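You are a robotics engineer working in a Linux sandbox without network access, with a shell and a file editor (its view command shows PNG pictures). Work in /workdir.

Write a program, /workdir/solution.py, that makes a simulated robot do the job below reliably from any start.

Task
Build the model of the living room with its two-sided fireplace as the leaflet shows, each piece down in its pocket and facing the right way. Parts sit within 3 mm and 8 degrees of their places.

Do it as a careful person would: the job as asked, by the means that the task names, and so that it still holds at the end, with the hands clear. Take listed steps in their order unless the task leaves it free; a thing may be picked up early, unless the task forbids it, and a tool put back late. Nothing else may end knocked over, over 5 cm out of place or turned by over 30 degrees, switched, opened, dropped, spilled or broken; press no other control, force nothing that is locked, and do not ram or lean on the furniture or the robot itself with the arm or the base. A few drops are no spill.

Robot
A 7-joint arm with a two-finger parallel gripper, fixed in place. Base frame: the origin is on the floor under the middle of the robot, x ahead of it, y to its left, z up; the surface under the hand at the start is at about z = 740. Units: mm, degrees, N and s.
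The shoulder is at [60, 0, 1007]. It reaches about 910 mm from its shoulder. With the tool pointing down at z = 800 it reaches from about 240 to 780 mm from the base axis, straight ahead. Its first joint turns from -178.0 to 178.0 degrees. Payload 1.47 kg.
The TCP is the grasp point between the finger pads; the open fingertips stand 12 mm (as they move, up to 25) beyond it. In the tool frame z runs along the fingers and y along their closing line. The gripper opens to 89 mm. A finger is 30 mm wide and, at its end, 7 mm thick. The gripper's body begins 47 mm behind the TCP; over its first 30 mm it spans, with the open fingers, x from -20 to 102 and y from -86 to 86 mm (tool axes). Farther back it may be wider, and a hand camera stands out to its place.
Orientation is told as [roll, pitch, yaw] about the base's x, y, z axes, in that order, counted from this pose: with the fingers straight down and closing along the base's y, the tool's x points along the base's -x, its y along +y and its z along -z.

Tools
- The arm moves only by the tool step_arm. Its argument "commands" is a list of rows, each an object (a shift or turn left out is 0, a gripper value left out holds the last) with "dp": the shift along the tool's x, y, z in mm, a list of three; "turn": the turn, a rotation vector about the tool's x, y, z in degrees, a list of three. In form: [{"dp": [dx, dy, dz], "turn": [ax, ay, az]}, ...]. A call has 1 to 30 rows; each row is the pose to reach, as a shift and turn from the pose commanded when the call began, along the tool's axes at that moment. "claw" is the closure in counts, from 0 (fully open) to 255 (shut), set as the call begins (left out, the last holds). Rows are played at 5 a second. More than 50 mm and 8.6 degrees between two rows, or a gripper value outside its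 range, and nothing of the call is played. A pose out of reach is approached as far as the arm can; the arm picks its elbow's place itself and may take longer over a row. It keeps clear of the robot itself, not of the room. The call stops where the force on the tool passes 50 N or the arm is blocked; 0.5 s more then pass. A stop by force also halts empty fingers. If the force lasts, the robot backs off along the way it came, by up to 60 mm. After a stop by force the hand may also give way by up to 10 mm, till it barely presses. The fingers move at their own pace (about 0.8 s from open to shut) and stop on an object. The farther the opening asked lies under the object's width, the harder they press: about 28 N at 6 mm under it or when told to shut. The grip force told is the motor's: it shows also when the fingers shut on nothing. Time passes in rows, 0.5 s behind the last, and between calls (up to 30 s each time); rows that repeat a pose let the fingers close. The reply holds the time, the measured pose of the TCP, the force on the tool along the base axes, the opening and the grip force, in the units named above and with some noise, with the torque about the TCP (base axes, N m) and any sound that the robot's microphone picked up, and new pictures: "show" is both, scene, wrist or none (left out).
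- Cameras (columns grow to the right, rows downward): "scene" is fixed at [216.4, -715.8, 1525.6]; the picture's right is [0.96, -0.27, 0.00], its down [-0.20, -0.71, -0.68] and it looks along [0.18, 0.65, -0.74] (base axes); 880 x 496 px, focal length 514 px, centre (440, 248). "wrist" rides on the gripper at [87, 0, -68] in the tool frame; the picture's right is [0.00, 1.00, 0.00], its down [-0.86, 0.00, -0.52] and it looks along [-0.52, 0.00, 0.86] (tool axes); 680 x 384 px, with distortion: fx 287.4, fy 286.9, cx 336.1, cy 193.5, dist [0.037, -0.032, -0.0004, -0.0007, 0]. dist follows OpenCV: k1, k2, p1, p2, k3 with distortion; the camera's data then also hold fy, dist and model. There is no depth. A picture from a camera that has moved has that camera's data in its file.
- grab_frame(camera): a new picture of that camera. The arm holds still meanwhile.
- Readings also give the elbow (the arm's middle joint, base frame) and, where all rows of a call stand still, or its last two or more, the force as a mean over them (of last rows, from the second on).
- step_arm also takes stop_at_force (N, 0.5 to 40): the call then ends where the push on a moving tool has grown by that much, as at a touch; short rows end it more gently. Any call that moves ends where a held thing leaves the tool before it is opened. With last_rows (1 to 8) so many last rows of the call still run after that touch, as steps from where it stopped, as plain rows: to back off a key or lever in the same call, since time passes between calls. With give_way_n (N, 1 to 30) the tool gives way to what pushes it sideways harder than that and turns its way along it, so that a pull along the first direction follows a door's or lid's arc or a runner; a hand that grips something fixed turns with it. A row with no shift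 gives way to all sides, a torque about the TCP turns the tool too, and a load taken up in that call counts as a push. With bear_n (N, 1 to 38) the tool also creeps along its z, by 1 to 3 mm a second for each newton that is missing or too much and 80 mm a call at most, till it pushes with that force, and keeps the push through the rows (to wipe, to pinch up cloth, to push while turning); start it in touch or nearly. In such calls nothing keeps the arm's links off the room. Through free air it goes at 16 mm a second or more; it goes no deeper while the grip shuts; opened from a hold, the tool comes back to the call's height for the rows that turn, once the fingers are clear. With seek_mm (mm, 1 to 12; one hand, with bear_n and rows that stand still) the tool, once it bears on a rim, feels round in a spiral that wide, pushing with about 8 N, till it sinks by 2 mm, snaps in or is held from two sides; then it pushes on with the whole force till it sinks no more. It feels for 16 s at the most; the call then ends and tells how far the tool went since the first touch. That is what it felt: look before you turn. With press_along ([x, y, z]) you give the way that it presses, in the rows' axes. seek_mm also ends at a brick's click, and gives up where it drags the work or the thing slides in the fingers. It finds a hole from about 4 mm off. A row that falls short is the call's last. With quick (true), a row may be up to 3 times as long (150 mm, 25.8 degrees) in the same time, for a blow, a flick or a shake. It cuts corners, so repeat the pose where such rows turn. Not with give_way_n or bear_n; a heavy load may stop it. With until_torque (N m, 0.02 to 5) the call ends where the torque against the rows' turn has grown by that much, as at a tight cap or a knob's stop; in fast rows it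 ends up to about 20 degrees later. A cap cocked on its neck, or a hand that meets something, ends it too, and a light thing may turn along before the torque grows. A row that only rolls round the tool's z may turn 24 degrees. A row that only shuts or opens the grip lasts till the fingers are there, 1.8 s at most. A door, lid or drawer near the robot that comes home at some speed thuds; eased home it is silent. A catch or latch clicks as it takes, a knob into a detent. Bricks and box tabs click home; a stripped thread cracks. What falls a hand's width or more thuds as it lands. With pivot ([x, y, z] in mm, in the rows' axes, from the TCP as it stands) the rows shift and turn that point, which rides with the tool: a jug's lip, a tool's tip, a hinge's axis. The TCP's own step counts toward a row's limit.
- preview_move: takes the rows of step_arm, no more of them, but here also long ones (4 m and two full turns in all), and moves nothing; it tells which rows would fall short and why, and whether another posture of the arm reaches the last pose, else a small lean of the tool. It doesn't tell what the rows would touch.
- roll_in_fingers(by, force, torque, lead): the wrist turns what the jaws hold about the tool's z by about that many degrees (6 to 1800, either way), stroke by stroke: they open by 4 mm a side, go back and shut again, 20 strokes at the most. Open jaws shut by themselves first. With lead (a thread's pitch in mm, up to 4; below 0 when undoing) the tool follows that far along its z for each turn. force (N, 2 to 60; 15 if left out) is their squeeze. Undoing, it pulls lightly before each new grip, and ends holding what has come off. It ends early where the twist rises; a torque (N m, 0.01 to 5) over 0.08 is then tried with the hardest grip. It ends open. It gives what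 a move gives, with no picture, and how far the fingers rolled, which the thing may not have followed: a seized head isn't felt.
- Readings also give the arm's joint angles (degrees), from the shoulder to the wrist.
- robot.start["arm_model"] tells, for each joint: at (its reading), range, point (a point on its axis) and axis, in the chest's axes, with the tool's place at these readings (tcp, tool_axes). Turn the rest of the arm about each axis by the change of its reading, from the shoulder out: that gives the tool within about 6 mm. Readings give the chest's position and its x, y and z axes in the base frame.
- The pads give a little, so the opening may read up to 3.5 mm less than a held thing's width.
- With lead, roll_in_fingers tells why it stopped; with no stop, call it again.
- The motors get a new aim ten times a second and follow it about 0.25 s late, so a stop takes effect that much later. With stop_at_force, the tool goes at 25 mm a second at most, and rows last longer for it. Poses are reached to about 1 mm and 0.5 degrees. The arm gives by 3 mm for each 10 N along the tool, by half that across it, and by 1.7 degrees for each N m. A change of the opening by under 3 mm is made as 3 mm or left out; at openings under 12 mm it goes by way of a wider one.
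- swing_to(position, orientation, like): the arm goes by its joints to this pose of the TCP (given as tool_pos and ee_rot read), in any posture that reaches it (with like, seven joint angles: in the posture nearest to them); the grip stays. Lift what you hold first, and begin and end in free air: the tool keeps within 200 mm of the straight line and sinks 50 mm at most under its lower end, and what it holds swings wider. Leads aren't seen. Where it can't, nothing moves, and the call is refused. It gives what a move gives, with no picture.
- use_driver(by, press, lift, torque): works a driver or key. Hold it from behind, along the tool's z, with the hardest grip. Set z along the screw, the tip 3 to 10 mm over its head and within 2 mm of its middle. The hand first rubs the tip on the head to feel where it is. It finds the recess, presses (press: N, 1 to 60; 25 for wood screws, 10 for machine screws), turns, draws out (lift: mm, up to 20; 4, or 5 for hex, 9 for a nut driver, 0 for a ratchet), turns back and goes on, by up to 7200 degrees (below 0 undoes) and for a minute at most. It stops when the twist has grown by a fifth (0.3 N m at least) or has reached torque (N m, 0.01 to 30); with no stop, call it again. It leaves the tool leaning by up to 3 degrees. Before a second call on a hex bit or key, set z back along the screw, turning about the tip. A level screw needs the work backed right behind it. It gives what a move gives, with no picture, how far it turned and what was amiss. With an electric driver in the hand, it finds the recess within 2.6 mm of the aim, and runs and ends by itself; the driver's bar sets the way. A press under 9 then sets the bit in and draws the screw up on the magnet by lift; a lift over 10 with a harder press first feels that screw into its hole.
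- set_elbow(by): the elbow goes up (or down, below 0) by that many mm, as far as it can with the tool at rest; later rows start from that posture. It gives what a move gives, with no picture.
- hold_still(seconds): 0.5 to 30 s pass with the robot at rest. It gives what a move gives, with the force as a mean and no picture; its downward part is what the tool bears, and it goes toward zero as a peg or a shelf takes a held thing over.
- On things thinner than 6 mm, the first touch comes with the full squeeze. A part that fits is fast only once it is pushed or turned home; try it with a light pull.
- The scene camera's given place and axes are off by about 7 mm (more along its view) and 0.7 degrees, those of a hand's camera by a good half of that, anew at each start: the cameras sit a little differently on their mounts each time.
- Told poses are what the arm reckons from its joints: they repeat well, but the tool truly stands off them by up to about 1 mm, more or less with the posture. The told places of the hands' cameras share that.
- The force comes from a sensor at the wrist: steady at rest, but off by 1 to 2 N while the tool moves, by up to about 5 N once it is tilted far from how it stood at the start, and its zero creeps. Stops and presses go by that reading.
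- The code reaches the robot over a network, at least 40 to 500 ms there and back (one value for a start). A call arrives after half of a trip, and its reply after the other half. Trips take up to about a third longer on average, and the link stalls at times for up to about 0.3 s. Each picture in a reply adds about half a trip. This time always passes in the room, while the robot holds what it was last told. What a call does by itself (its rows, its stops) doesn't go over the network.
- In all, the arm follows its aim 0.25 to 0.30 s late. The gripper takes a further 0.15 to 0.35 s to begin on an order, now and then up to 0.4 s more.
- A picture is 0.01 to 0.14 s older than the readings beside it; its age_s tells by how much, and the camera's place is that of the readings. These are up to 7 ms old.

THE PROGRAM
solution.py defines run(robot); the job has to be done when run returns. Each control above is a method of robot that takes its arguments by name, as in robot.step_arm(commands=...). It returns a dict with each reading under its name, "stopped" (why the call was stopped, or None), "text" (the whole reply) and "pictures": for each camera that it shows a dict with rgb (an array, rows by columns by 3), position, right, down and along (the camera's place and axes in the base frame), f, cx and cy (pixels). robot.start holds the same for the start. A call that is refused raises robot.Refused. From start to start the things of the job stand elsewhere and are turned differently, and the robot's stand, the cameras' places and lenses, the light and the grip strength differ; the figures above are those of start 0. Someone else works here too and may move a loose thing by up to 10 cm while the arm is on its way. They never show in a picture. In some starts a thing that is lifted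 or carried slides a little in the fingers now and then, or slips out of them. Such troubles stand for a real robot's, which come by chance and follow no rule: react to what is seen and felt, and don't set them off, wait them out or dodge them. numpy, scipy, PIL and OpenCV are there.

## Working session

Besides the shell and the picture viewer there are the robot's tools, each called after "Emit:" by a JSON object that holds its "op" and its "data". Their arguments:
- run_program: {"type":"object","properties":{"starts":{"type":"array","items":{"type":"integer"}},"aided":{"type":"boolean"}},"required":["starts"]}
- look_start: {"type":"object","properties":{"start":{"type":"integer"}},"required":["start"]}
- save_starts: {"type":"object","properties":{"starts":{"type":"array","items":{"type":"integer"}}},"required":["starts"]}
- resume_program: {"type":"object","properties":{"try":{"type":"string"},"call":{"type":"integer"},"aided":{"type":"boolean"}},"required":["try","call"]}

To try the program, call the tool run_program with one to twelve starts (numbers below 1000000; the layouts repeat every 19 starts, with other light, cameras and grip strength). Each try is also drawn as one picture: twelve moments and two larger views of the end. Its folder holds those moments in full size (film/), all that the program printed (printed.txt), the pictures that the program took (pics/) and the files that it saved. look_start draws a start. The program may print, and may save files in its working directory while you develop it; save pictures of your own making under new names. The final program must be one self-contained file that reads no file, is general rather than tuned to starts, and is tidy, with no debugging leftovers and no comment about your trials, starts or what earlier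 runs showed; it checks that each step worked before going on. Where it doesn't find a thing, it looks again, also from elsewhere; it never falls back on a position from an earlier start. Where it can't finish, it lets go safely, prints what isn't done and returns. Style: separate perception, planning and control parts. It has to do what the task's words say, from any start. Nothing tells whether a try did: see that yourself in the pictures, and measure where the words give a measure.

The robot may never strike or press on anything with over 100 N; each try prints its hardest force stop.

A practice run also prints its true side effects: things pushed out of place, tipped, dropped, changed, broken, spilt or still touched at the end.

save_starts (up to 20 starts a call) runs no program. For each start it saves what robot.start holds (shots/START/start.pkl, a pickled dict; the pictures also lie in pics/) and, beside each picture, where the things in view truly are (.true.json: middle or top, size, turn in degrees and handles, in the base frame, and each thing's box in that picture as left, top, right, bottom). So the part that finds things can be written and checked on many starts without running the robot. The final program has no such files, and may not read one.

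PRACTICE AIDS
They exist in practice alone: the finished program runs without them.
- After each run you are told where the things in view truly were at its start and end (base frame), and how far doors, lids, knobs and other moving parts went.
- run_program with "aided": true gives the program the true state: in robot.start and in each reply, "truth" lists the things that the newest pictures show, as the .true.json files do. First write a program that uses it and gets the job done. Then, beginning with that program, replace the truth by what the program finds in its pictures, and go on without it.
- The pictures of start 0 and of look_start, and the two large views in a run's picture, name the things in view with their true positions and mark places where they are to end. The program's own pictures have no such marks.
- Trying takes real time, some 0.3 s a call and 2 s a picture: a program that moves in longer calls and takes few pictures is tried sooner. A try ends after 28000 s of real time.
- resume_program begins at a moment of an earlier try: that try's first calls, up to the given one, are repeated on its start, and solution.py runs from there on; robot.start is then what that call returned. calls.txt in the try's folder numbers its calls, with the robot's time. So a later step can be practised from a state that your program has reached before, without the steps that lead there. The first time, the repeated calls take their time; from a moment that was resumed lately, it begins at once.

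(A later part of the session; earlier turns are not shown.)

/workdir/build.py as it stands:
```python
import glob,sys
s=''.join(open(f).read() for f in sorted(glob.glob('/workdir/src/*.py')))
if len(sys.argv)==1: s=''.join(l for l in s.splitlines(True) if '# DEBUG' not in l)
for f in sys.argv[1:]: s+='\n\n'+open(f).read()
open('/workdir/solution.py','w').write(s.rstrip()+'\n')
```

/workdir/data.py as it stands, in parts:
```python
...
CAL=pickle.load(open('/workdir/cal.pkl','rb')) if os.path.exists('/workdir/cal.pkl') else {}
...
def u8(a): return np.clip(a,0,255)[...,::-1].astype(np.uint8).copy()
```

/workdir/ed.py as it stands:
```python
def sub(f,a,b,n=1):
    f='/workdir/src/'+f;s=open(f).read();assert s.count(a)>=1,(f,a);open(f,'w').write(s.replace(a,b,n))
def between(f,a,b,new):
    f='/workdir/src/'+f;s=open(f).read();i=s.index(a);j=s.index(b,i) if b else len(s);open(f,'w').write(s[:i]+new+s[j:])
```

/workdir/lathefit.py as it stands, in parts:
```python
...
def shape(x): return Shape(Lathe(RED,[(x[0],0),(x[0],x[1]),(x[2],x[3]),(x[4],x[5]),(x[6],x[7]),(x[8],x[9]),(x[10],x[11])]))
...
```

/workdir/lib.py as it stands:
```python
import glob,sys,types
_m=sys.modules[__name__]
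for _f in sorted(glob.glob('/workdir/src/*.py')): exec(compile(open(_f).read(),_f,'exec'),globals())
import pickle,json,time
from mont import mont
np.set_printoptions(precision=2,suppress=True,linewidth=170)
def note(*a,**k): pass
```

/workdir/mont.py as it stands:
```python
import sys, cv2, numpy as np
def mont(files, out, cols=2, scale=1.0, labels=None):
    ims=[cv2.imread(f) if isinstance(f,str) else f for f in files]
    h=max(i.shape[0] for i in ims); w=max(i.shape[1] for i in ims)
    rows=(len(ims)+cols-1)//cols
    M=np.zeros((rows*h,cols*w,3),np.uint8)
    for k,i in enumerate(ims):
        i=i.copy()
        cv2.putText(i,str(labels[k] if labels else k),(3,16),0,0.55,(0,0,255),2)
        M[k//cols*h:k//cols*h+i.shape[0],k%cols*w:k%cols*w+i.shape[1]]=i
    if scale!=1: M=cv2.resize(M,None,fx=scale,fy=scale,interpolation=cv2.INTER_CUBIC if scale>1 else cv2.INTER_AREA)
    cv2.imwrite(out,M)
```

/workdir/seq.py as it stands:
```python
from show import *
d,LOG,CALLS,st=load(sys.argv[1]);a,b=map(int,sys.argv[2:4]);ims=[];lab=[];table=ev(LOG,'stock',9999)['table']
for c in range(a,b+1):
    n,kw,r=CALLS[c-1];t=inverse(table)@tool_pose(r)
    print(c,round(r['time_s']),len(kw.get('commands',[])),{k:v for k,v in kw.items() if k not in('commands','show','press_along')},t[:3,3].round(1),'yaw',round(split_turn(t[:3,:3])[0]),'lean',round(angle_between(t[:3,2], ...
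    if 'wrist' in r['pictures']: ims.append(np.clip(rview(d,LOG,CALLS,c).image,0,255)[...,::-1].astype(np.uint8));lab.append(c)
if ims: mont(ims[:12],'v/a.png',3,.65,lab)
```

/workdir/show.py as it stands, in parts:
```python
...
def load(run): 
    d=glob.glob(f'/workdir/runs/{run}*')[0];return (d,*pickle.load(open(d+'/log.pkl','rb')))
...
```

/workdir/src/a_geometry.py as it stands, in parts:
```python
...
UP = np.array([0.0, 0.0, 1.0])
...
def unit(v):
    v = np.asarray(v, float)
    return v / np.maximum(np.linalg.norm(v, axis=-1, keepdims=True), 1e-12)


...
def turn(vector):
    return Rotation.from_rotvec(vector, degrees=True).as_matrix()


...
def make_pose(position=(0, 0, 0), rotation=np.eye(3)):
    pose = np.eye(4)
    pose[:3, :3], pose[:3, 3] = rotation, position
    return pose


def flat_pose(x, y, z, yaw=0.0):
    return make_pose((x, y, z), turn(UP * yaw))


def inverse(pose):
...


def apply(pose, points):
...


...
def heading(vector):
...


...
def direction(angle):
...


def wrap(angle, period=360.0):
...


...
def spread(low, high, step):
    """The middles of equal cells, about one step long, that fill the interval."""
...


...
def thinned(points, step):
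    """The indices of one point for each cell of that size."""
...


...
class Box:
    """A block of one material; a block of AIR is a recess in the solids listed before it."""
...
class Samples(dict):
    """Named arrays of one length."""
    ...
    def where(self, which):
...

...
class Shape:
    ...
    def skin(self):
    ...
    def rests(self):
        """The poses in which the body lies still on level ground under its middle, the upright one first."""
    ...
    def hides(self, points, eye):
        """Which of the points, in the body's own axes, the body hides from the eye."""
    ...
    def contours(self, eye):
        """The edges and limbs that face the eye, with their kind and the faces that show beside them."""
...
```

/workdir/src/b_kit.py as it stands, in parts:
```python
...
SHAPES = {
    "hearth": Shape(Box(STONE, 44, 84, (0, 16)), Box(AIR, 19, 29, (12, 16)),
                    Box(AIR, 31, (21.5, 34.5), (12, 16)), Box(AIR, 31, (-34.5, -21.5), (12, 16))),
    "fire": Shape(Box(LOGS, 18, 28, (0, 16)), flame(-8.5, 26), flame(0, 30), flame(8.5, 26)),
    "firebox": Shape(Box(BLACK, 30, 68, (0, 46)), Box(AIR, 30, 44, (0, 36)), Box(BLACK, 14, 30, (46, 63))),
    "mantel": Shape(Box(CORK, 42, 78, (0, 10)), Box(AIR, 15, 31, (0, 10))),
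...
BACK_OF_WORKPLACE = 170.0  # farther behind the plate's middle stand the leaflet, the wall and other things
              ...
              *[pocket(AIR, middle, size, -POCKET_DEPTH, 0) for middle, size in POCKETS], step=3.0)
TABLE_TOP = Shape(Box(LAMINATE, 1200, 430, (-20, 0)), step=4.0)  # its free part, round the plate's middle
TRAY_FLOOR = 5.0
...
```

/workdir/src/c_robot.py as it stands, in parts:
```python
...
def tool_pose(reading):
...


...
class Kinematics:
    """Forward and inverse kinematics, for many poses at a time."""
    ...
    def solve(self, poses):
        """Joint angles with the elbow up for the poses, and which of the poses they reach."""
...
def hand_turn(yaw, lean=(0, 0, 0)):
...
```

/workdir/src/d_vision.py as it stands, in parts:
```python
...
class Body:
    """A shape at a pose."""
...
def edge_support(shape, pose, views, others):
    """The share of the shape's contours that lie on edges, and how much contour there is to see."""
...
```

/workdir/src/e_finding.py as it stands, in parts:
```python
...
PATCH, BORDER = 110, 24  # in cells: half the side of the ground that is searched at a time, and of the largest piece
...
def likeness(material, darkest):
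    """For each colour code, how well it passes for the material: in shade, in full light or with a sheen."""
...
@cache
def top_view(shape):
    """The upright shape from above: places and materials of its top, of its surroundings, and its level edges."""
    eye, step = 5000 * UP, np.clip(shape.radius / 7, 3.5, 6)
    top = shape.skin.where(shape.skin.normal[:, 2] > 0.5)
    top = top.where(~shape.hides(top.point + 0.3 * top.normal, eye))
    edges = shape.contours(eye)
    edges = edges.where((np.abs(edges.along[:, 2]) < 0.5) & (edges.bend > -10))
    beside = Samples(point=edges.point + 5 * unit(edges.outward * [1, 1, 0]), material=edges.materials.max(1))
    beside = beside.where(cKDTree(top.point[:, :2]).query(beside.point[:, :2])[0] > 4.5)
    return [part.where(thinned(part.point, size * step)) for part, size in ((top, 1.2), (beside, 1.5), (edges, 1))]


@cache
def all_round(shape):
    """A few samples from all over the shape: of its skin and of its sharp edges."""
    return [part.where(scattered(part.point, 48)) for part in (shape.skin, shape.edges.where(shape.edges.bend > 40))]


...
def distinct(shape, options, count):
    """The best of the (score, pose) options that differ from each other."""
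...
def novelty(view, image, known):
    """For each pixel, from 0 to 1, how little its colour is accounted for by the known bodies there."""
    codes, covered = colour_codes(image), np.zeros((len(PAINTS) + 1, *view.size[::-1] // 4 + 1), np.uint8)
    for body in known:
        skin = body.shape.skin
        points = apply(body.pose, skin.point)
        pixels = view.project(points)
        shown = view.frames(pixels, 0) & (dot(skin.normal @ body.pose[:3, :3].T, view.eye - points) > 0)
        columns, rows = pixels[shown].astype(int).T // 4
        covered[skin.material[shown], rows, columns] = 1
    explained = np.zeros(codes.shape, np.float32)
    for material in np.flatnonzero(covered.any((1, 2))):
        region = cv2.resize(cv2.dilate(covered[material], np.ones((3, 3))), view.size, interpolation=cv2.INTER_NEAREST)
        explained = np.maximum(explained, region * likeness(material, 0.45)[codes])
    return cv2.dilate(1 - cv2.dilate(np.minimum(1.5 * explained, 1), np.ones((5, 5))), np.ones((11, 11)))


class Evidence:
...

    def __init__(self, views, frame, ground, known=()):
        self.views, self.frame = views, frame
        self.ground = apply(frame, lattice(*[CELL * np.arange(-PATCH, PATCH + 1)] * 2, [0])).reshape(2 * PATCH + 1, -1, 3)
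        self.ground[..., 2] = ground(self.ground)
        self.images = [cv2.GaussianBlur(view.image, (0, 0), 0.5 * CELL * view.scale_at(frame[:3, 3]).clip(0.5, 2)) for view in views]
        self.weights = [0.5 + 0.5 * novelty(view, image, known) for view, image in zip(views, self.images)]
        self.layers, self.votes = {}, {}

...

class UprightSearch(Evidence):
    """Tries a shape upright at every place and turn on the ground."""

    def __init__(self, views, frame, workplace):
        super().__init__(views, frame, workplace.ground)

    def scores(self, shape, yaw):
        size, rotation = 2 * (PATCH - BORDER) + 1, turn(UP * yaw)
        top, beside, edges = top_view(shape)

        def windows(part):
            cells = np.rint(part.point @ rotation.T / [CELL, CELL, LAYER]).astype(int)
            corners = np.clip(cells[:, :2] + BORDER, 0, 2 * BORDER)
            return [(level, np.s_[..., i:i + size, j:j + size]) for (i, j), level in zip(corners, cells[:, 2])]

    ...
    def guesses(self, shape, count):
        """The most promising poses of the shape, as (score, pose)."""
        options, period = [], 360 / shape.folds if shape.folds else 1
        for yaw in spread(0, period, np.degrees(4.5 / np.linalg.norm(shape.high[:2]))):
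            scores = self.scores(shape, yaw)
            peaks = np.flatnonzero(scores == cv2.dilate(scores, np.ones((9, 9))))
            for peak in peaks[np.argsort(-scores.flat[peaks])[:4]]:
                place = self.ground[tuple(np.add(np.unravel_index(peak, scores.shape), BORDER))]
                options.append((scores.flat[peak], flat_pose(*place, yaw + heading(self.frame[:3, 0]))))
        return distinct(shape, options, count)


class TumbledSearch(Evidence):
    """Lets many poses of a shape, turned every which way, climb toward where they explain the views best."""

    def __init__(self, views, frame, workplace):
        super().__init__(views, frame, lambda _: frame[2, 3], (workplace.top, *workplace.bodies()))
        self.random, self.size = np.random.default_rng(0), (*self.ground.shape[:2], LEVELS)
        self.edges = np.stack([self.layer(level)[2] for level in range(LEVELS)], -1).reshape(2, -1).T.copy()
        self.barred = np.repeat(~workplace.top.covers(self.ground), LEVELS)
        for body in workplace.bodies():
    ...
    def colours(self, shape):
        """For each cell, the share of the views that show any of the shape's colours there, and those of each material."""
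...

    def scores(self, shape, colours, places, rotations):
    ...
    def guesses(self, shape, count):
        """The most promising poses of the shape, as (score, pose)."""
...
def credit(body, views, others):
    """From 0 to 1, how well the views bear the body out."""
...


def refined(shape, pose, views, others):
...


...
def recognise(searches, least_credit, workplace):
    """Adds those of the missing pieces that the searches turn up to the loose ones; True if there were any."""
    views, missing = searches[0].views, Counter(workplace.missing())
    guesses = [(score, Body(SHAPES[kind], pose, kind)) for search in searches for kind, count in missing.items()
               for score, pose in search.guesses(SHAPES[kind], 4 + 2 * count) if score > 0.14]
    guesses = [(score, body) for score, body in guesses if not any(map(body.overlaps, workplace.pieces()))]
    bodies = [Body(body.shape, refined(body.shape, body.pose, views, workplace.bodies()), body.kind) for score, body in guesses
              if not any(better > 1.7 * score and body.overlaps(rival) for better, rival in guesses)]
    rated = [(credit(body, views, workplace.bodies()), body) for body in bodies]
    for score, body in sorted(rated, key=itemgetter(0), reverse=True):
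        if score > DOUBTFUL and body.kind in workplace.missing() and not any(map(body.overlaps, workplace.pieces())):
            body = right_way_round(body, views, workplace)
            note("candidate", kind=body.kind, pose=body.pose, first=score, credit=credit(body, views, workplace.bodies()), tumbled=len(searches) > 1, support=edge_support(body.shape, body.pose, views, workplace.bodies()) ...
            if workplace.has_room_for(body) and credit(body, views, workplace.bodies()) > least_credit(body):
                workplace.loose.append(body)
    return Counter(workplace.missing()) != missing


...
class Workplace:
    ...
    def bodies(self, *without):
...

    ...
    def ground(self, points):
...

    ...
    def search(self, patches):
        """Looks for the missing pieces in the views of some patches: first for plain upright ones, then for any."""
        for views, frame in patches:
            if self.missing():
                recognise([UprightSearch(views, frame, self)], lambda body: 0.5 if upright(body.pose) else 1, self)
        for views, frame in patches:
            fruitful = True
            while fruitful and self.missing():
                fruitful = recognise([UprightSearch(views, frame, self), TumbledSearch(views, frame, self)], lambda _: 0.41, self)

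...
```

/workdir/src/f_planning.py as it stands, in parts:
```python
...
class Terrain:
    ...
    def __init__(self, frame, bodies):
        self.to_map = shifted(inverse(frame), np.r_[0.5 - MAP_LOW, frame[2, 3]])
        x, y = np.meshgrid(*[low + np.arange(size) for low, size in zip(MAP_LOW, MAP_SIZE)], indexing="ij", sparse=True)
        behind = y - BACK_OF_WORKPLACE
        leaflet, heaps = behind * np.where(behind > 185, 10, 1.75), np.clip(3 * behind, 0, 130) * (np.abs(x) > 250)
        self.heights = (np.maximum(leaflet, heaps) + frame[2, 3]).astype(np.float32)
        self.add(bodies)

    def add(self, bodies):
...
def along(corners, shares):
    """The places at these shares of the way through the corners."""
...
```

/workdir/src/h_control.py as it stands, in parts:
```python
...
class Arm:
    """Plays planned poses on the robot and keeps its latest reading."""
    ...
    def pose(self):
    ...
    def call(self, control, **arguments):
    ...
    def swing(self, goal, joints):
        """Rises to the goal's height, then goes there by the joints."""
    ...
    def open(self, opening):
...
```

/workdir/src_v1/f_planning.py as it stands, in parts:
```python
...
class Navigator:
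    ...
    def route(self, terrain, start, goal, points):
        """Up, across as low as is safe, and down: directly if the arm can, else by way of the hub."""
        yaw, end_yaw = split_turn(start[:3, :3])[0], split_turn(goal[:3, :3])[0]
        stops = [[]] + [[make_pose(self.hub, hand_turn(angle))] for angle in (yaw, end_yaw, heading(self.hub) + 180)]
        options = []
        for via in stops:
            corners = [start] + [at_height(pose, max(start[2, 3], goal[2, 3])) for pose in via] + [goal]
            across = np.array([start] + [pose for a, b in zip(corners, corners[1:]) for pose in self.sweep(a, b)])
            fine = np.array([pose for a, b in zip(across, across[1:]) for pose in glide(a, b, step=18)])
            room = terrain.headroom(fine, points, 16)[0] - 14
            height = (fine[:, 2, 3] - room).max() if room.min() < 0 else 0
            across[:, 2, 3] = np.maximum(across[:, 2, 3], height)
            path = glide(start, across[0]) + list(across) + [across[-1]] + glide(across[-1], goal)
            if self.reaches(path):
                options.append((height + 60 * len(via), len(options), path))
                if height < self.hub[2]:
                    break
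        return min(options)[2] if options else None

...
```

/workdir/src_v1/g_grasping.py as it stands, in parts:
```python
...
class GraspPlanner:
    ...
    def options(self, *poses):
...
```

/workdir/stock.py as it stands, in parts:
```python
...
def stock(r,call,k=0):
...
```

```bash
cd /workdir && export OMP_NUM_THREADS=1 OPENBLAS_NUM_THREADS=1; cat > dev/esc.py <<'E'
def note(*a,**k): pass
def run(robot):
    arm=Arm(robot)
    for name,v in dict(up=(0,0,30),down=(0,0,-20),x=(30,0,0),mx=(-30,0,0),y=(0,30,0),my=(0,-30,0)).items():
        r=robot.preview_move(commands=[{'dp':(arm.pose[:3,:3].T@v).tolist()}]);print(name,r['text'][:160].replace('\n',' '))
    bearing = heading(arm.pose[:3, 3])
    goal = make_pose(430 * direction(40) + 1000 * UP, hand_turn(40 + 180))
    try:
        arm.swing(goal,np.array([44,-5,0,110,0,60,0.]));print('swung',arm.reading['joint angles'],arm.reading['tool_pos'],arm.reading['stopped'])
    except Setback as e:
        print(e)
        arm.call(robot.set_elbow,by=100);print(arm.reading['joint angles'],arm.reading['stopped'])
E
python3 build.py dev/esc.py; python3 - <<'E'
from lib import *
mont([cv2.imread(f'shots/{i}/pics/000_scene.png') for i in range(19)],'v/a.png',4,.42)
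J=[]
for d in sorted(glob.glob('runs/01[4-9]*')+glob.glob('runs/02*')):
    try: L,C,s=pickle.load(open(d+'/log.pkl','rb'))
    except: continue
    J+=[c[2]['joint angles'] for c in C if 'blocked' not in (c[2]['stopped'] or '')]
J=np.array(J);U=np.unique((J[:,:3]/5).round()*5,axis=0);print(U[U[:,0]>=105].astype(int).tolist(),U[U[:,0]<=-95].astype(int).tolist())
E
```

```text
[[105, -65, -80], [105, -50, -135], [105, -50, -70], [105, -25, -60], [105, -15, -65], [105, -15, -35], [105, -10, -140], [105, -10, -70], [105, 5, -145], [105, 5, -15], [105, 10, -75], [105, 10, -70], [105, 10, -65], [105, 10, -55], [105, 10, -50], [105, 15, -50], [105, 15, 0], [105, 20, -80], [105, 20, -50], [105, 25, -40], [105, 25, -35], [105, 25, 5], [105, 30, -35], [105, 30, -30], [105, 30, 5], [105, 35, -35], [105, 35, 5], [105, 45, -90], [105, 45, -85], [105, 45, -15], [105, 50, -15], [105, 50, 20], [105, 55, 0], [105, 55, 5], [105, 55, 20], [105, 60, 0], [110, -30, -45], [110, -25, -90], [110, -10, -80], [110, -10, -40], [110, -5, -80], [110, -5, -75], [110, -5, -50], [110, -5, -45], [110, 10, -60], [110, 15, -25], [110, 25, -140], [110, 25, -50], [110, 25, -40], [110, 30, -55], [110, 30, -25], [110, 30, -15], [110, 30, -10], [110, 35, -30], [110, 35, -15], [110, 40, -60], [110, 40, -55], [110, 40, -30], [110, 40, -25], [110, 40, -20], [110, 40, -15], [110, 40, -10], [110, 40, 5], [110, 45, -45], [110, 45, -30], [110, 45, -15], [110, 45, -10], [110, 45, 10], [110, 55, -100], [110, 70, -15], [110, 70, -10], [115, -5, -80], [115, -5, -65], [115, -5, -45], [115, 0, -140], [115, 0, -130], [115, 10, -85], [115, 10, -65], [115, 10, -60], [115, 10, -35], [115, 20, -30], [115, 25, -130], [115, 25, -80], [115, 25, -65], [115, 25, -50], [115, 25, -30], [115, 30, -65], [115, 30, -40], [115, 30, -30],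 [115, 30, -25], [115, 30, -15], [115, 35, -40], [115, 40, -50], [115, 60, -80], [115, 60, -75], [115, 65, -75], [115, 75, -120], [120, -65, -80], [120, -55, -65], [120, -40, -150], [120, -25, -110], [120, -20, -125], [120, -15, -110], [120, 0, -65], [120, 5, -65], [120, 10, -150], [120, 15, -65], [120, 15, -55], [120, 25, -135], [120, 25, -45], [120, 25, -30], [120, 30, -140], [120, 30, -65], [120, 30, -50], [120, 35, -75], [120, 35, -50], [120, 40, -70], [125, -35, -110], [125, -30, -110], [125, -30, -70], [125, -25, -110], [125, 10, -120], [125, 10, -60], [125, 15, -60], [125, 15, -55], [125, 20, -140], [125, 20, -40], [125, 25, -75], [125, 25, -60], [125, 25, -55], [125, 25, -50], [125, 25, -45], [125, 25, -40], [125, 30, -70], [125, 30, -65], [125, 30, -55], [125, 30, -50], [130, -5, -65], [130, 0, -50], [130, 10, -115], [130, 10, -100], [130, 25, -80], [135, -55, -90], [135, -50, -105], [135, -40, -100], [135, 0, -65], [135, 20, -60], [135, 20, -45], [135, 25, -155], [140, -60, -85], [140, -60, -75], [140, -55, -100], [140, -35, -90], [140, -15, -110], [140, 10, -115], [140, 20, -70], [140, 25, -70], [145, -50, -85], [145, -30, -105], [145, -15, -105], [145, 5, -130], [145, 10, -95], [145, 20, -125], [145, 20, -75], [145, 20, -70], [145, 20, -65], [145, 25, -65], [145, 30, -120], [150, -40, -100], [150, -30, -105], [150, -15, -125], [150, -10, -125], [150, -5, -105], [150, 5, -115], [150, 15, -100], [150, 20, -70], [150, 25, -70], [155, -65, -140], [155, -60, -140], [155, -30, -80], [155, -15, -100], [155, -5, -105], [155, 15, -100], [155, 20, -110], [155, 25, -130], [155, 35, -130], [160, -25, -115], [160, -20, -120], [160, 25, -115], [160, 25, -95], [165, 15, -125], [165, 20, -100], [165, 20, -95], [165, 25, -95], [165, 25, -90], [175, -35, -125]] [[-175, -60, 120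], [-175, -55, 120], [-170, -65, 105], [-170, -60, 100], [-170, -55, 105], [-170, -55, 110], [-170, -50, 100], [-165, 50, 120], [-160, 25, 130], [-155, -60, 120], [-150, -40, 120], [-150, 75, 75], [-150, 75, 85], [-145, -35, 115], [-140, -60, 115], [-140, 70, 115], [-135, -60, 105], [-135, -55, 120], [-135, -55, 130], [-135, -25, 105], [-135, 15, 90], [-135, 45, 165], [-135, 50, 115], [-135, 65, 95], [-135, 75, 70], [-130, -60, 95], [-130, -50, 105], [-130, -50, 130], [-130, -45, 130], [-130, 25, 150], [-130, 30, 105], [-130, 65, 85], [-125, -40, 100], [-125, -35, 100], [-125, -35, 105], [-125, 30, 155], [-125, 35, 130], [-125, 40, 100], [-125, 65, 130], [-120, -55, 85], [-120, -55, 90], [-120, -55, 95], [-120, -45, 120], [-120, -40, 95], [-120, -40, 100], [-120, -35, 85], [-120, -35, 95], [-120, -35, 100], [-120, -15, 70], [-120, -15, 115], [-120, 10, 120], [-120, 15, 120], [-120, 30, 100], [-120, 45, 105], [-115, -55, 90], [-115, -45, 70], [-115, -40, 90], [-115, -35, 85], [-115, -35, 90], [-115, 10, 75], [-115, 10, 115], [-115, 20, 65], [-115, 40, 90], [-115, 50, 80], [-110, -65, 65], [-110, -40, 60], [-110, -35, 80], [-110, -35, 85], [-110, -30, 120], [-110, -30, 125], [-110, -5, 105], [-110, 15, 80], [-110, 20, 60], [-110, 20, 65], [-110, 30, 75], [-110, 45, 95], [-110, 50, 70], [-110, 50, 75], [-110, 75, 115], [-105, -55, 95], [-105, -30, 120], [-105, -25, 145], [-105, -20, 85], [-105, -20, 120], [-105, -10, 150], [-105, 10, 105], [-105, 35, 65], [-105, 45, 85], [-100, -50, 150], [-100, -40, 125], [-100, -35, 135], [-100, -30, 120], [-100, -25, 110], [-100, 15, 100], [-100, 30, 80], [-100, 30, 85], [-100, 30, 105], [-100, 60, 75], [-95, -55, 105], [-95, -25, 110], [-95, -10, 135], [-95, -10, 140], [-95, -5, 45], [-95, 0, 65], [-95, 15, 50], [-95, 20, 40], [-95, 30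, 70], [-95, 50, 60], [-95, 50, 65], [-95, 50, 70], [-95, 50, 95], [-95, 60, 105]]
```

Emit:
{"op": "resume_program", "data": {"try": "020_start5", "call": 72}}

```text
start 5: the program ran to its end; ended at 300 s after 9 calls; force stops 0; side effects: none; picture: runs/021_start5/film.png
truly, at the start (base frame, mm): model hearth middle [308.0, 490.0, 753.0], turned 46.0 degrees; model log fire middle [215.0, 469.0, 760.0], turned -42.0 degrees; model firebox middle [661.0, 41.0, 776.0], turned -51.0 degrees; model mantel middle [582.0, 26.0, 750.0], turned 41.0 degrees; model chimney middle [783.0, 29.0, 768.0], turned 43.0 degrees; model sofa corner middle [107.0, 467.0, 766.0], turned -43.0 degrees; model sofa seat middle [174.0, 399.0, 766.0], turned -122.0 degrees; model sofa seat middle [267.0, 416.0, 766.0], turned -50.0 degrees; model coffee table middle [228.0, 547.0, 757.0], turned 63.0 degrees; model media unit middle [296.0, 611.0, 758.0], turned -44.0 degrees; model television middle [733.0, 91.0, 767.0], turned 130.0 degrees; model ottoman middle [212.0, 360.0, 758.0], turned -46.0 degrees; model ottoman middle [730.0, -8.0, 758.0], turned 41.0 degrees; model armchair middle [162.0, 522.0, 771.0], turned -41.0 degrees; model armchair middle [525.0, -32.0, 771.0], turned 128.0 degrees; model pedestal table middle [756.0, -83.0, 760.0], turned 75.0 degrees
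truly, at the end (base frame, mm): model hearth middle [480.0, 244.0, 763.0], turned 130.0 degrees; model log fire middle [129.0, 657.0, 749.0], turned -6.0 degrees; model firebox middle [661.0, 41.0, 776.0], turned -51.0 degrees; model mantel middle [582.0, 26.0, 750.0], turned 41.0 degrees; model chimney middle [783.0, 29.0, 768.0], turned 43.0 degrees; model sofa corner middle [107.0, 467.0, 766.0], turned -43.0 degrees; model sofa seat middle [174.0, 399.0, 766.0], turned -122.0 degrees; model sofa seat middle [267.0, 416.0, 766.0], turned -50.0 degrees; model coffee table middle [228.0, 547.0, 757.0], turned 63.0 degrees; model media unit middle [296.0, 611.0, 758.0], turned -44.0 degrees; model television middle [733.0, 91.0, 767.0], turned 130.0 degrees; model ottoman middle [212.0, 360.0, 758.0], turned -46.0 degrees; model ottoman middle [730.0, -8.0, 758.0], turned 41.0 degrees; model armchair middle [162.0, 522.0, 771.0], turned -41.0 degrees; model armchair middle [525.0, -32.0, 771.0], turned 128.0 degrees; model pedestal table middle [756.0, -83.0, 760.0], turned 75.0 degrees
up every row is in reach
down every row is in reach
x every row is in reach
mx every row is in reach
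y would fall short: row 1 (row 1: the arm is stretched; short by 21.0 mm and 0.0 degrees; no clear posture reaches the last pose from here; it does with the tool 
my every row is in reach
swung [43.6, -17.2, 2.0, 129.1, 0.6, 68.2, 5.1] [329.3, 276.6, 1000.0] None
```

View /workdir/v/a.png

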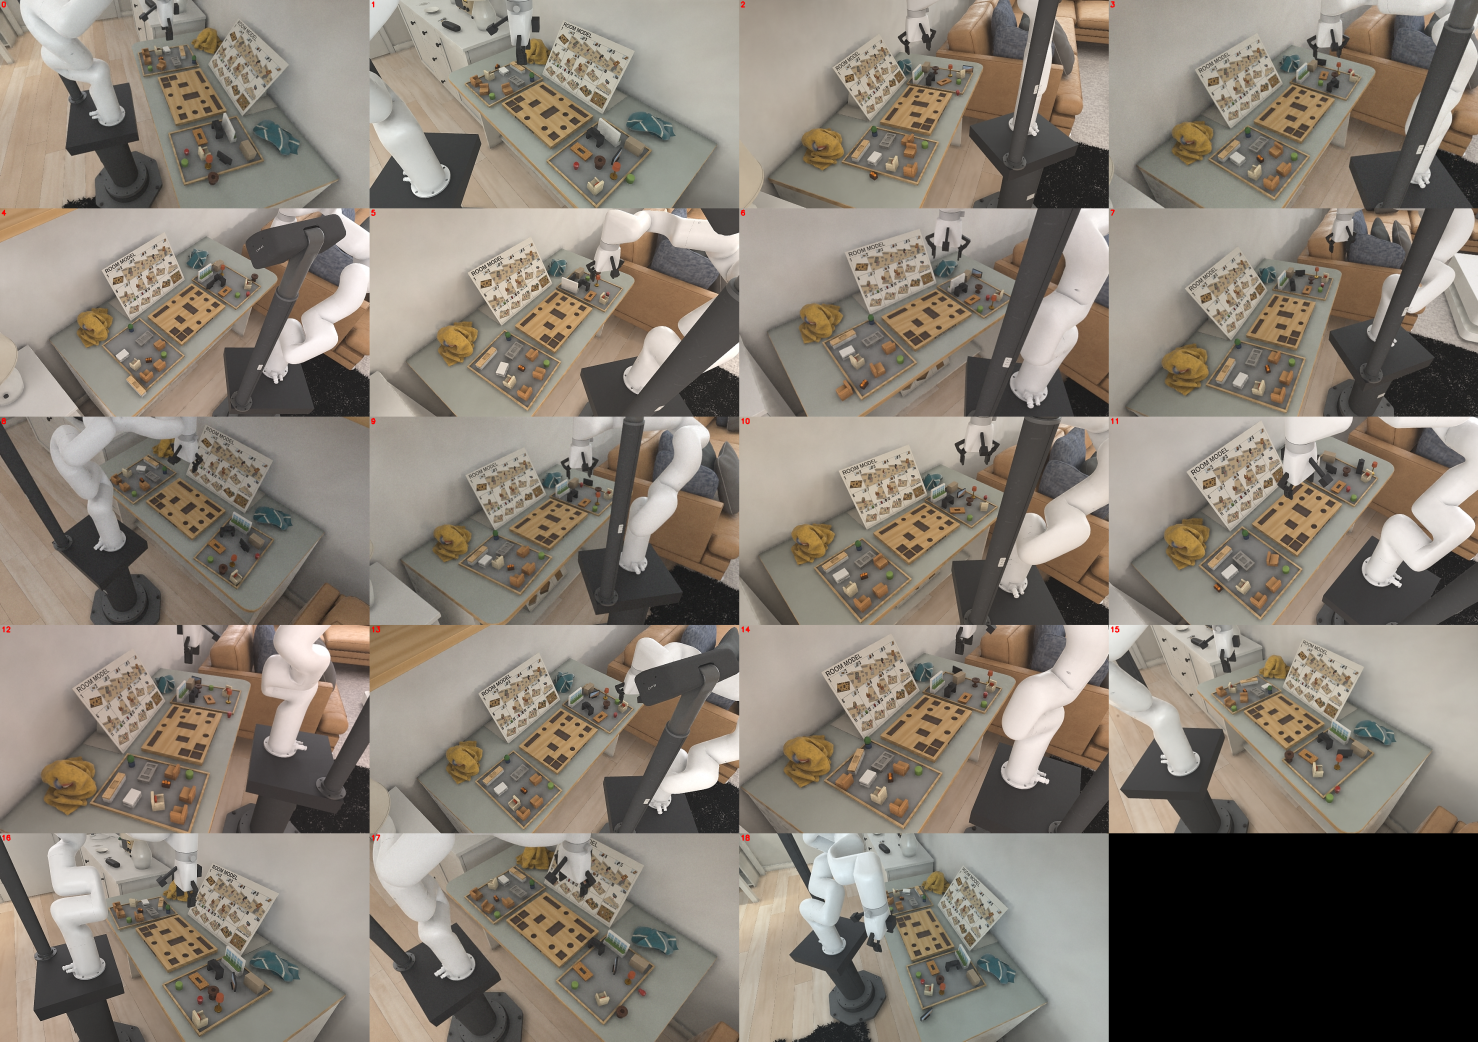

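```bash
cd /workdir && export OMP_NUM_THREADS=1 OPENBLAS_NUM_THREADS=1; python3 - <<'E'
from lib import *
for d in sorted(glob.glob('runs/01[5-8]*')+glob.glob('runs/020*')):
    try: L,C,s=pickle.load(open(d+'/log.pkl','rb'))
    except: continue
    K=Kinematics(s);J=np.array([c[2]['joint angles'] for c in C]);M,_=K.solve([tool_pose(c[2]) for c in C])
    ex=np.abs(J[:,1])-np.abs(M[:,1]);d7=np.abs(wrap(J[:,6]-M[:,6]))
    print(d,'J2 excess',np.percentile(ex,[50,90,100]).round(),'dJ7',np.percentile(d7,[50,90,100]).round(),'calls>30:',np.flatnonzero(ex>30)[[0,-1]] if (ex>30).any() else '',(ex>30).sum())
E
python3 seq.py 020_start4 214 226 | cut -c1-260; python3 show.py 020_start4 223 260 candidate | cut -c1-200
```

```text
runs/015_start2 J2 excess [ 6. 18. 67.] dJ7 [14. 28. 69.] calls>30: [115 666] 15
runs/015_start3 J2 excess [ 3. 20. 77.] dJ7 [ 10.  27. 144.] calls>30: [ 98 887] 52
runs/015_start6 J2 excess [ 2.  9. 41.] dJ7 [ 7. 20. 54.] calls>30: [418 447] 6
runs/015_start8 J2 excess [ 2. 28. 69.] dJ7 [ 7. 35. 63.] calls>30: [ 29 796] 74
runs/016_start0 J2 excess [11. 32. 61.] dJ7 [22. 38. 63.] calls>30: [ 19 274] 31
runs/016_start5 J2 excess [ 7. 27. 57.] dJ7 [16. 35. 60.] calls>30: [278 283] 6
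runs/016_start9 J2 excess [ 1.  6. 22.] dJ7 [ 5. 14. 38.] calls>30:  0
runs/018_start2 J2 excess [ 8. 19. 38.] dJ7 [19. 29. 41.] calls>30: [161 161] 1
runs/018_start22 J2 excess [ 1.  8. 35.] dJ7 [ 8. 18. 48.] calls>30: [89 94] 6
runs/018_start36 J2 excess [ 0.  2. 19.] dJ7 [ 3.  9. 25.] calls>30:  0
runs/018_start8 J2 excess [ 0.  5. 11.] dJ7 [ 3. 14. 25.] calls>30:  0
runs/020_start0 J2 excess [ 7. 24. 73.] dJ7 [15. 33. 87.] calls>30: [19 95] 12
runs/020_start4 J2 excess [ 5. 29. 79.] dJ7 [ 11.  29. 102.] calls>30: [258 523] 50
runs/020_start5 J2 excess [ 0.  5. 30.] dJ7 [ 2. 14. 36.] calls>30:  0
runs/020_start7 J2 excess [ 3. 23. 60.] dJ7 [ 8. 29. 72.] calls>30: [160 502] 40
214 790 18 {'claw': 152} [-457.2 -130.8   98.3] yaw -91 lean 0 w 36.0 F [-0.8, 1.3, 0.9]  []
215 792 2 {} [-457.  -129.2   99.5] yaw -91 lean 0 w 36.0 F [-0.7, 1.3, 0.7]  []
216 796 15 {'stop_at_force': 4} [-457.1 -130.    43.3] yaw -91 lean 0 w 36.0 F [-0.7, 1.3, 1.0]  []
217 798 6 {'stop_at_force': 3} [-457.6 -129.6   38.8] yaw -91 lean 0 w 36.0 F [-0.5, 1.4, 1.1]  []
218 801 4 {'claw': 255} [-457.6 -129.6   39. ] yaw -91 lean 0 w 26.0 F [-0.6, 1.2, 1.1]  []
219 803 6 {'stop_at_force': 8} [-457.3 -129.5   50.7] yaw -91 lean 0 w 26.0 F [-0.4, 1.3, 0.2]  []
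220 811 30 {} [-15.8  -1.4 201.8] yaw 155 lean 27 w 26.0 F [-0.5, 0.8, 0.3]  []
221 813 30 {} [133.7   0.3 136.8] yaw 119 lean 35 w 0.0 F [-0.2, 0.9, 0.3] stopped in row 10: the held thing left the tool; the commanded pose is now the measured one []
222 815 3 {} [133.7   0.6 137.1] yaw 119 lean 35 w 0.0 F [-0.3, 0.8, 0.4]  []
223 819 14 {'stop_at_force': 8} [133.7   0.5 197. ] yaw 119 lean 35 w 0.0 F [-0.4, 0.8, 0.4]  []
224 824 15 {'claw': 0} [ 99.1 -74.  185.9] yaw 142 lean 29 w 88.7 F [-0.6, 2.4, 0.7]  []
225 828 11 {'claw': 0} [182.7 -31.9 197. ] yaw 154 lean 3 w 88.7 F [-0.8, 1.4, 0.9]  []
226 832 13 {'claw': 0} [184.5  30.2 195.2] yaw -151 lean 1 w 88.7 F [-0.6, 1.3, 1.1]  []
```

View /workdir/v/a.png

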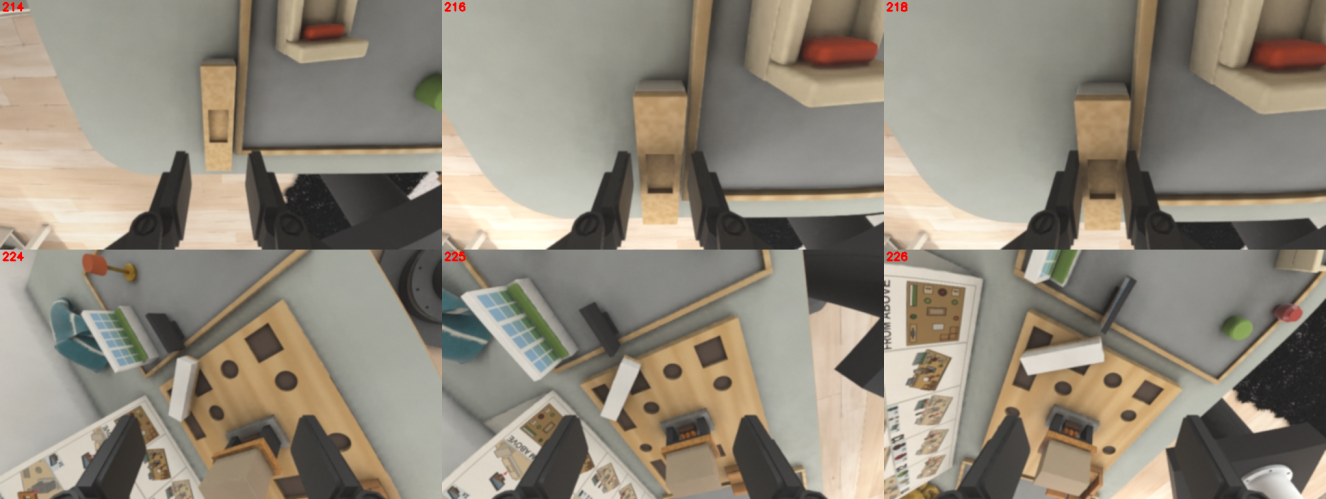

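```bash
cd /workdir && export OMP_NUM_THREADS=1 OPENBLAS_NUM_THREADS=1; cat > t.py <<'E'
from stock import *
from data import u8
W,V,frame,LOG=stock('020_start4',230);sh=SHAPES['media unit']
p=refined(sh,flat_pose(525,344,760,-94)@sh.rests[-1],V,W.bodies());b=Body(sh,p);print(credit(b,V,W.bodies()),edge_support(sh,p,V,W.bodies()))
S=TumbledSearch(V,frame,W);col=S.colours(sh);q=inverse(frame)@p
print('true',S.scores(sh,col,apply(q,sh.middle)[None],q[None,:3,:3]),apply(q,sh.middle))
for s,g in S.guesses(sh,6): print(round(s,3),apply(inverse(frame)@g,sh.middle).round(),g[2,:3])
mont([u8(v.image) for v in V[:3]]+[u8(np.repeat((w[...,None]-.5)*510,3,2)) for w in S.weights[:3]],'v/a.png',3,.6)
E
python3 t.py
```

```text
0.8091285976998908 (np.float64(0.9119033418746438), np.float64(726.27998683639))
true [0.5] [ 8.7  62.54 32.48]
0.609 [ 51. 197.  53.] [-1.   -0.02 -0.04]
0.591 [ 49. 194. 115.] [-1.  0. -0.]
0.585 [ 50. 183.  86.] [-0.99 -0.11 -0.08]
0.578 [ 53. 192.  79.] [-0.99  0.02 -0.1 ]
0.571 [ 44. 196.  69.] [-0.99  0.02 -0.16]
0.559 [ 55. 188.  70.] [-0.92 -0.28 -0.28]
```

View /workdir/v/a.png

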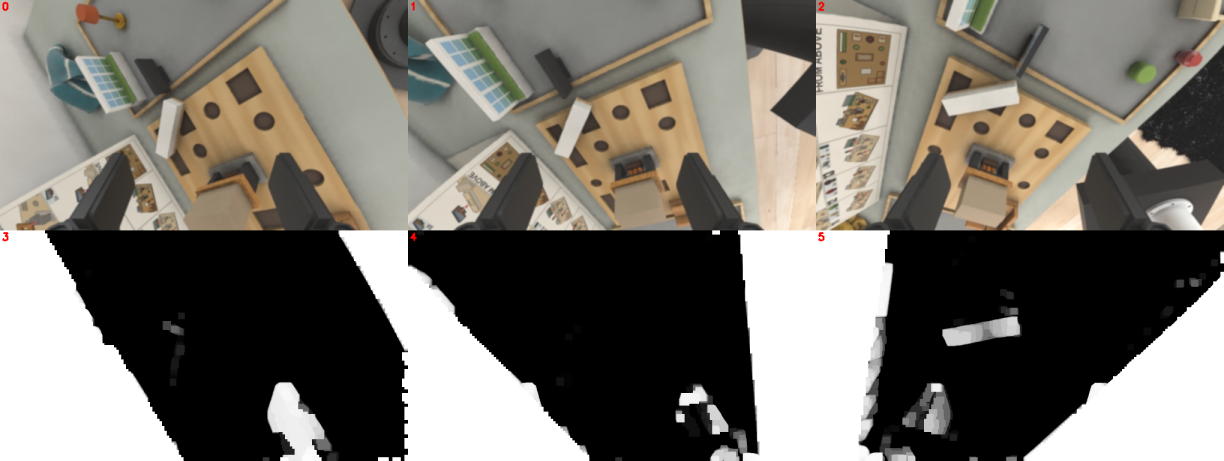

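```bash
cd /workdir && export OMP_NUM_THREADS=1 OPENBLAS_NUM_THREADS=1; cat > t2.py <<'E'
from ed import *
between('e_finding.py','def top_view(shape):','@cache\ndef all_round','''def top_view(shape, index):
    """The shape in one of its rests from above: places and materials of its top, of its surroundings, and its level edges."""
    rest, step = shape.rests[index], np.clip(shape.radius / 7, 3.5, 6)
    eye, turned = apply(inverse(rest), 5000 * UP), rest[:3, :3].T
    top = shape.skin.where((shape.skin.normal @ turned)[:, 2] > 0.5)
    top = Samples(point=apply(rest, top.point), material=top.material).where(~shape.hides(top.point + 0.3 * top.normal, eye))
    edges = shape.contours(eye)
    edges.update(point=apply(rest, edges.point), along=edges.along @ turned, outward=edges.outward @ turned)
    edges = edges.where((np.abs(edges.along[:, 2]) < 0.5) & (edges.bend > -10))
    beside = Samples(point=edges.point + 5 * unit(edges.outward * [1, 1, 0]), material=edges.materials.max(1))
    beside = beside.where(cKDTree(top.point[:, :2]).query(beside.point[:, :2])[0] > 4.5)
    return [part.where(thinned(part.point, size * step)) for part, size in ((top, 1.2), (beside, 1.5), (edges, 1))]


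''')
sub('e_finding.py','''how little its colour is accounted for by the known bodies there."""''','''how little its colour is accounted for by the known bodies there; 0 beside them all."""''')
between('e_finding.py','    explained = np.zeros(codes.shape','    return cv2.dilate(1 -','''    covered = ndimage.maximum_filter(covered, (1, 3, 3))
    covered[AIR] = ~covered.any(0)
    covered[LAMINATE] &= 1 - ndimage.minimum_filter(np.delete(covered, LAMINATE, 0).max(0), 5)
    explained = np.zeros(codes.shape, np.float32)
    for material in np.flatnonzero(covered.any((1, 2))):
        region = cv2.resize(covered[material], view.size, interpolation=cv2.INTER_NEAREST)
        explained = np.maximum(explained, region if material == AIR else region * likeness(material, 0.45)[codes])
''')
between('e_finding.py','class UprightSearch','        def windows','''class RestingSearch(Evidence):
    """Tries a shape at every place and turn on the ground: upright, or in all its rests."""

    def __init__(self, views, frame, workplace, upright_only):
        super().__init__(views, frame, workplace.ground, () if upright_only else (workplace.top, *workplace.bodies()))
        self.upright_only = upright_only

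    def scores(self, top, beside, edges, yaw):
        size, rotation = 2 * (PATCH - BORDER) + 1, turn(UP * yaw)

''')
between('e_finding.py','''        options, period = [], 360 / shape.folds''','class TumbledSearch','''        options = []
        for index, rest in enumerate(shape.rests[:1 if self.upright_only else None]):
            top, beside, edges = top_view(shape, index)
            period = 360 if abs(rest[2, 2]) < 0.9 else 360 / shape.folds if shape.folds else 1
            for yaw in spread(0, period, np.degrees(4.5 / np.linalg.norm(edges.point[:, :2], axis=1).max())):
                scores = self.scores(top, beside, edges, yaw)
                peaks = np.flatnonzero(scores == cv2.dilate(scores, np.ones((9, 9))))
                for peak in peaks[np.argsort(-scores.flat[peaks])[:4]]:
                    place = self.ground[tuple(np.add(np.unravel_index(peak, scores.shape), BORDER))]
                    options.append((scores.flat[peak], flat_pose(*place, yaw + heading(self.frame[:3, 0])) @ rest))
        return distinct(shape, options, count)


''')
sub('e_finding.py','def __init__(self, views, frame, ground, known=()):','def __init__(self, views, frame, ground, known):')
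sub('e_finding.py','''[0.5 + 0.5 * novelty(view, image, known) for view, image in zip(views, self.images)]''','''[0.5 + 0.5 * novelty(view, image, known) if known else np.ones_like(image[..., 0])
                        for view, image in zip(views, self.images)]''')
sub('e_finding.py','recognise([UprightSearch(views, frame, self)],','recognise([RestingSearch(views, frame, self, True)],')
sub('e_finding.py','recognise([UprightSearch(views, frame, self), Tumb','recognise([RestingSearch(views, frame, self, False), Tumb')
sub('e_finding.py','if score > 0.14]','if score > 0.1]')
sub('b_kit.py','Box(LAMINATE, 1200, 430,','Box(LAMINATE, 1200, (-215, BACK_OF_WORKPLACE + 20),')
sub('f_planning.py','''        self.heights = (np.maximum(leaflet, heaps) + frame[2, 3]).astype(np.float32)''','''        furniture = 600 * (np.abs(x) > 680)
        self.heights = (np.maximum(leaflet, heaps) + furniture + frame[2, 3]).astype(np.float32)''')
E
python3 t2.py; cat >> t.py <<'E'
t=time.time();S=RestingSearch(V,frame,W,False)
for s,g in S.guesses(sh,6): print('R',round(s,3),apply(inverse(frame)@g,sh.middle).round(),g[2,:3])
print(time.time()-t)
E
python3 t.py; python3 - <<'E'
from data import *
for i in range(19):
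    m,p=CAL[i];L,T=pickle.load(open(f'o1/det{i}.pkl','rb'));P=np.array([apply(inverse(p)@q,SHAPES[k].middle) for k,q in L]);print(i,P.min(0)[:2].round(),P.max(0)[:2].round(),end='; ')
E
```

```text
0.8091285976998908 (np.float64(0.9119033418746438), np.float64(726.27998683639))
true [1.06] [ 8.7  62.54 32.48]
1.082 [ 9. 62. 33.] [-0.01 -0.   -1.  ]
0.996 [ 8. 62. 32.] [-0.   -1.   -0.05]
0.929 [10. 60. 35.] [ 0.06 -1.   -0.05]
R 0.984 [ 8. 62. 33.] [ 0.  0. -1.]
R 0.695 [ 7. 60. 33.] [0. 1. 0.]
R 0.656 [10. 62. 33.] [0. 1. 0.]
R 0.218 [ 132. -170.   18.] [ 0.  0. -1.]
R 0.207 [ 120. -170.   18.] [ 0.  0. -1.]
R 0.179 [ 177. -170.   18.] [ 0.  0. -1.]
0.8939046859741211
0 [-413. -149.] [457. 117.]; 1 [-459. -134.] [453. 108.]; 2 [-460. -149.] [451. 108.]; 3 [-407. -149.] [472. 120.]; 4 [-457. -161.] [456. 122.]; 5 [-392. -143.] [452.  98.]; 6 [-471. -150.] [450. 128.]; 7 [-395. -130.] [440. 128.]; 8 [-408. -152.] [449. 102.]; 9 [-398. -135.] [454. 133.]; 10 [-409. -147.] [454. 109.]; 11 [-454. -147.] [455. 125.]; 12 [-395. -157.] [453. 119.]; 13 [-412. -145.] [416. 109.]; 14 [-410. -150.] [455. 133.]; 15 [-395. -159.] [454. 108.]; 16 [-414. -144.] [419. 109.]; 17 [-395. -140.] [467. 109.]; 18 [-404. -159.] [455. 121.]; 
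```

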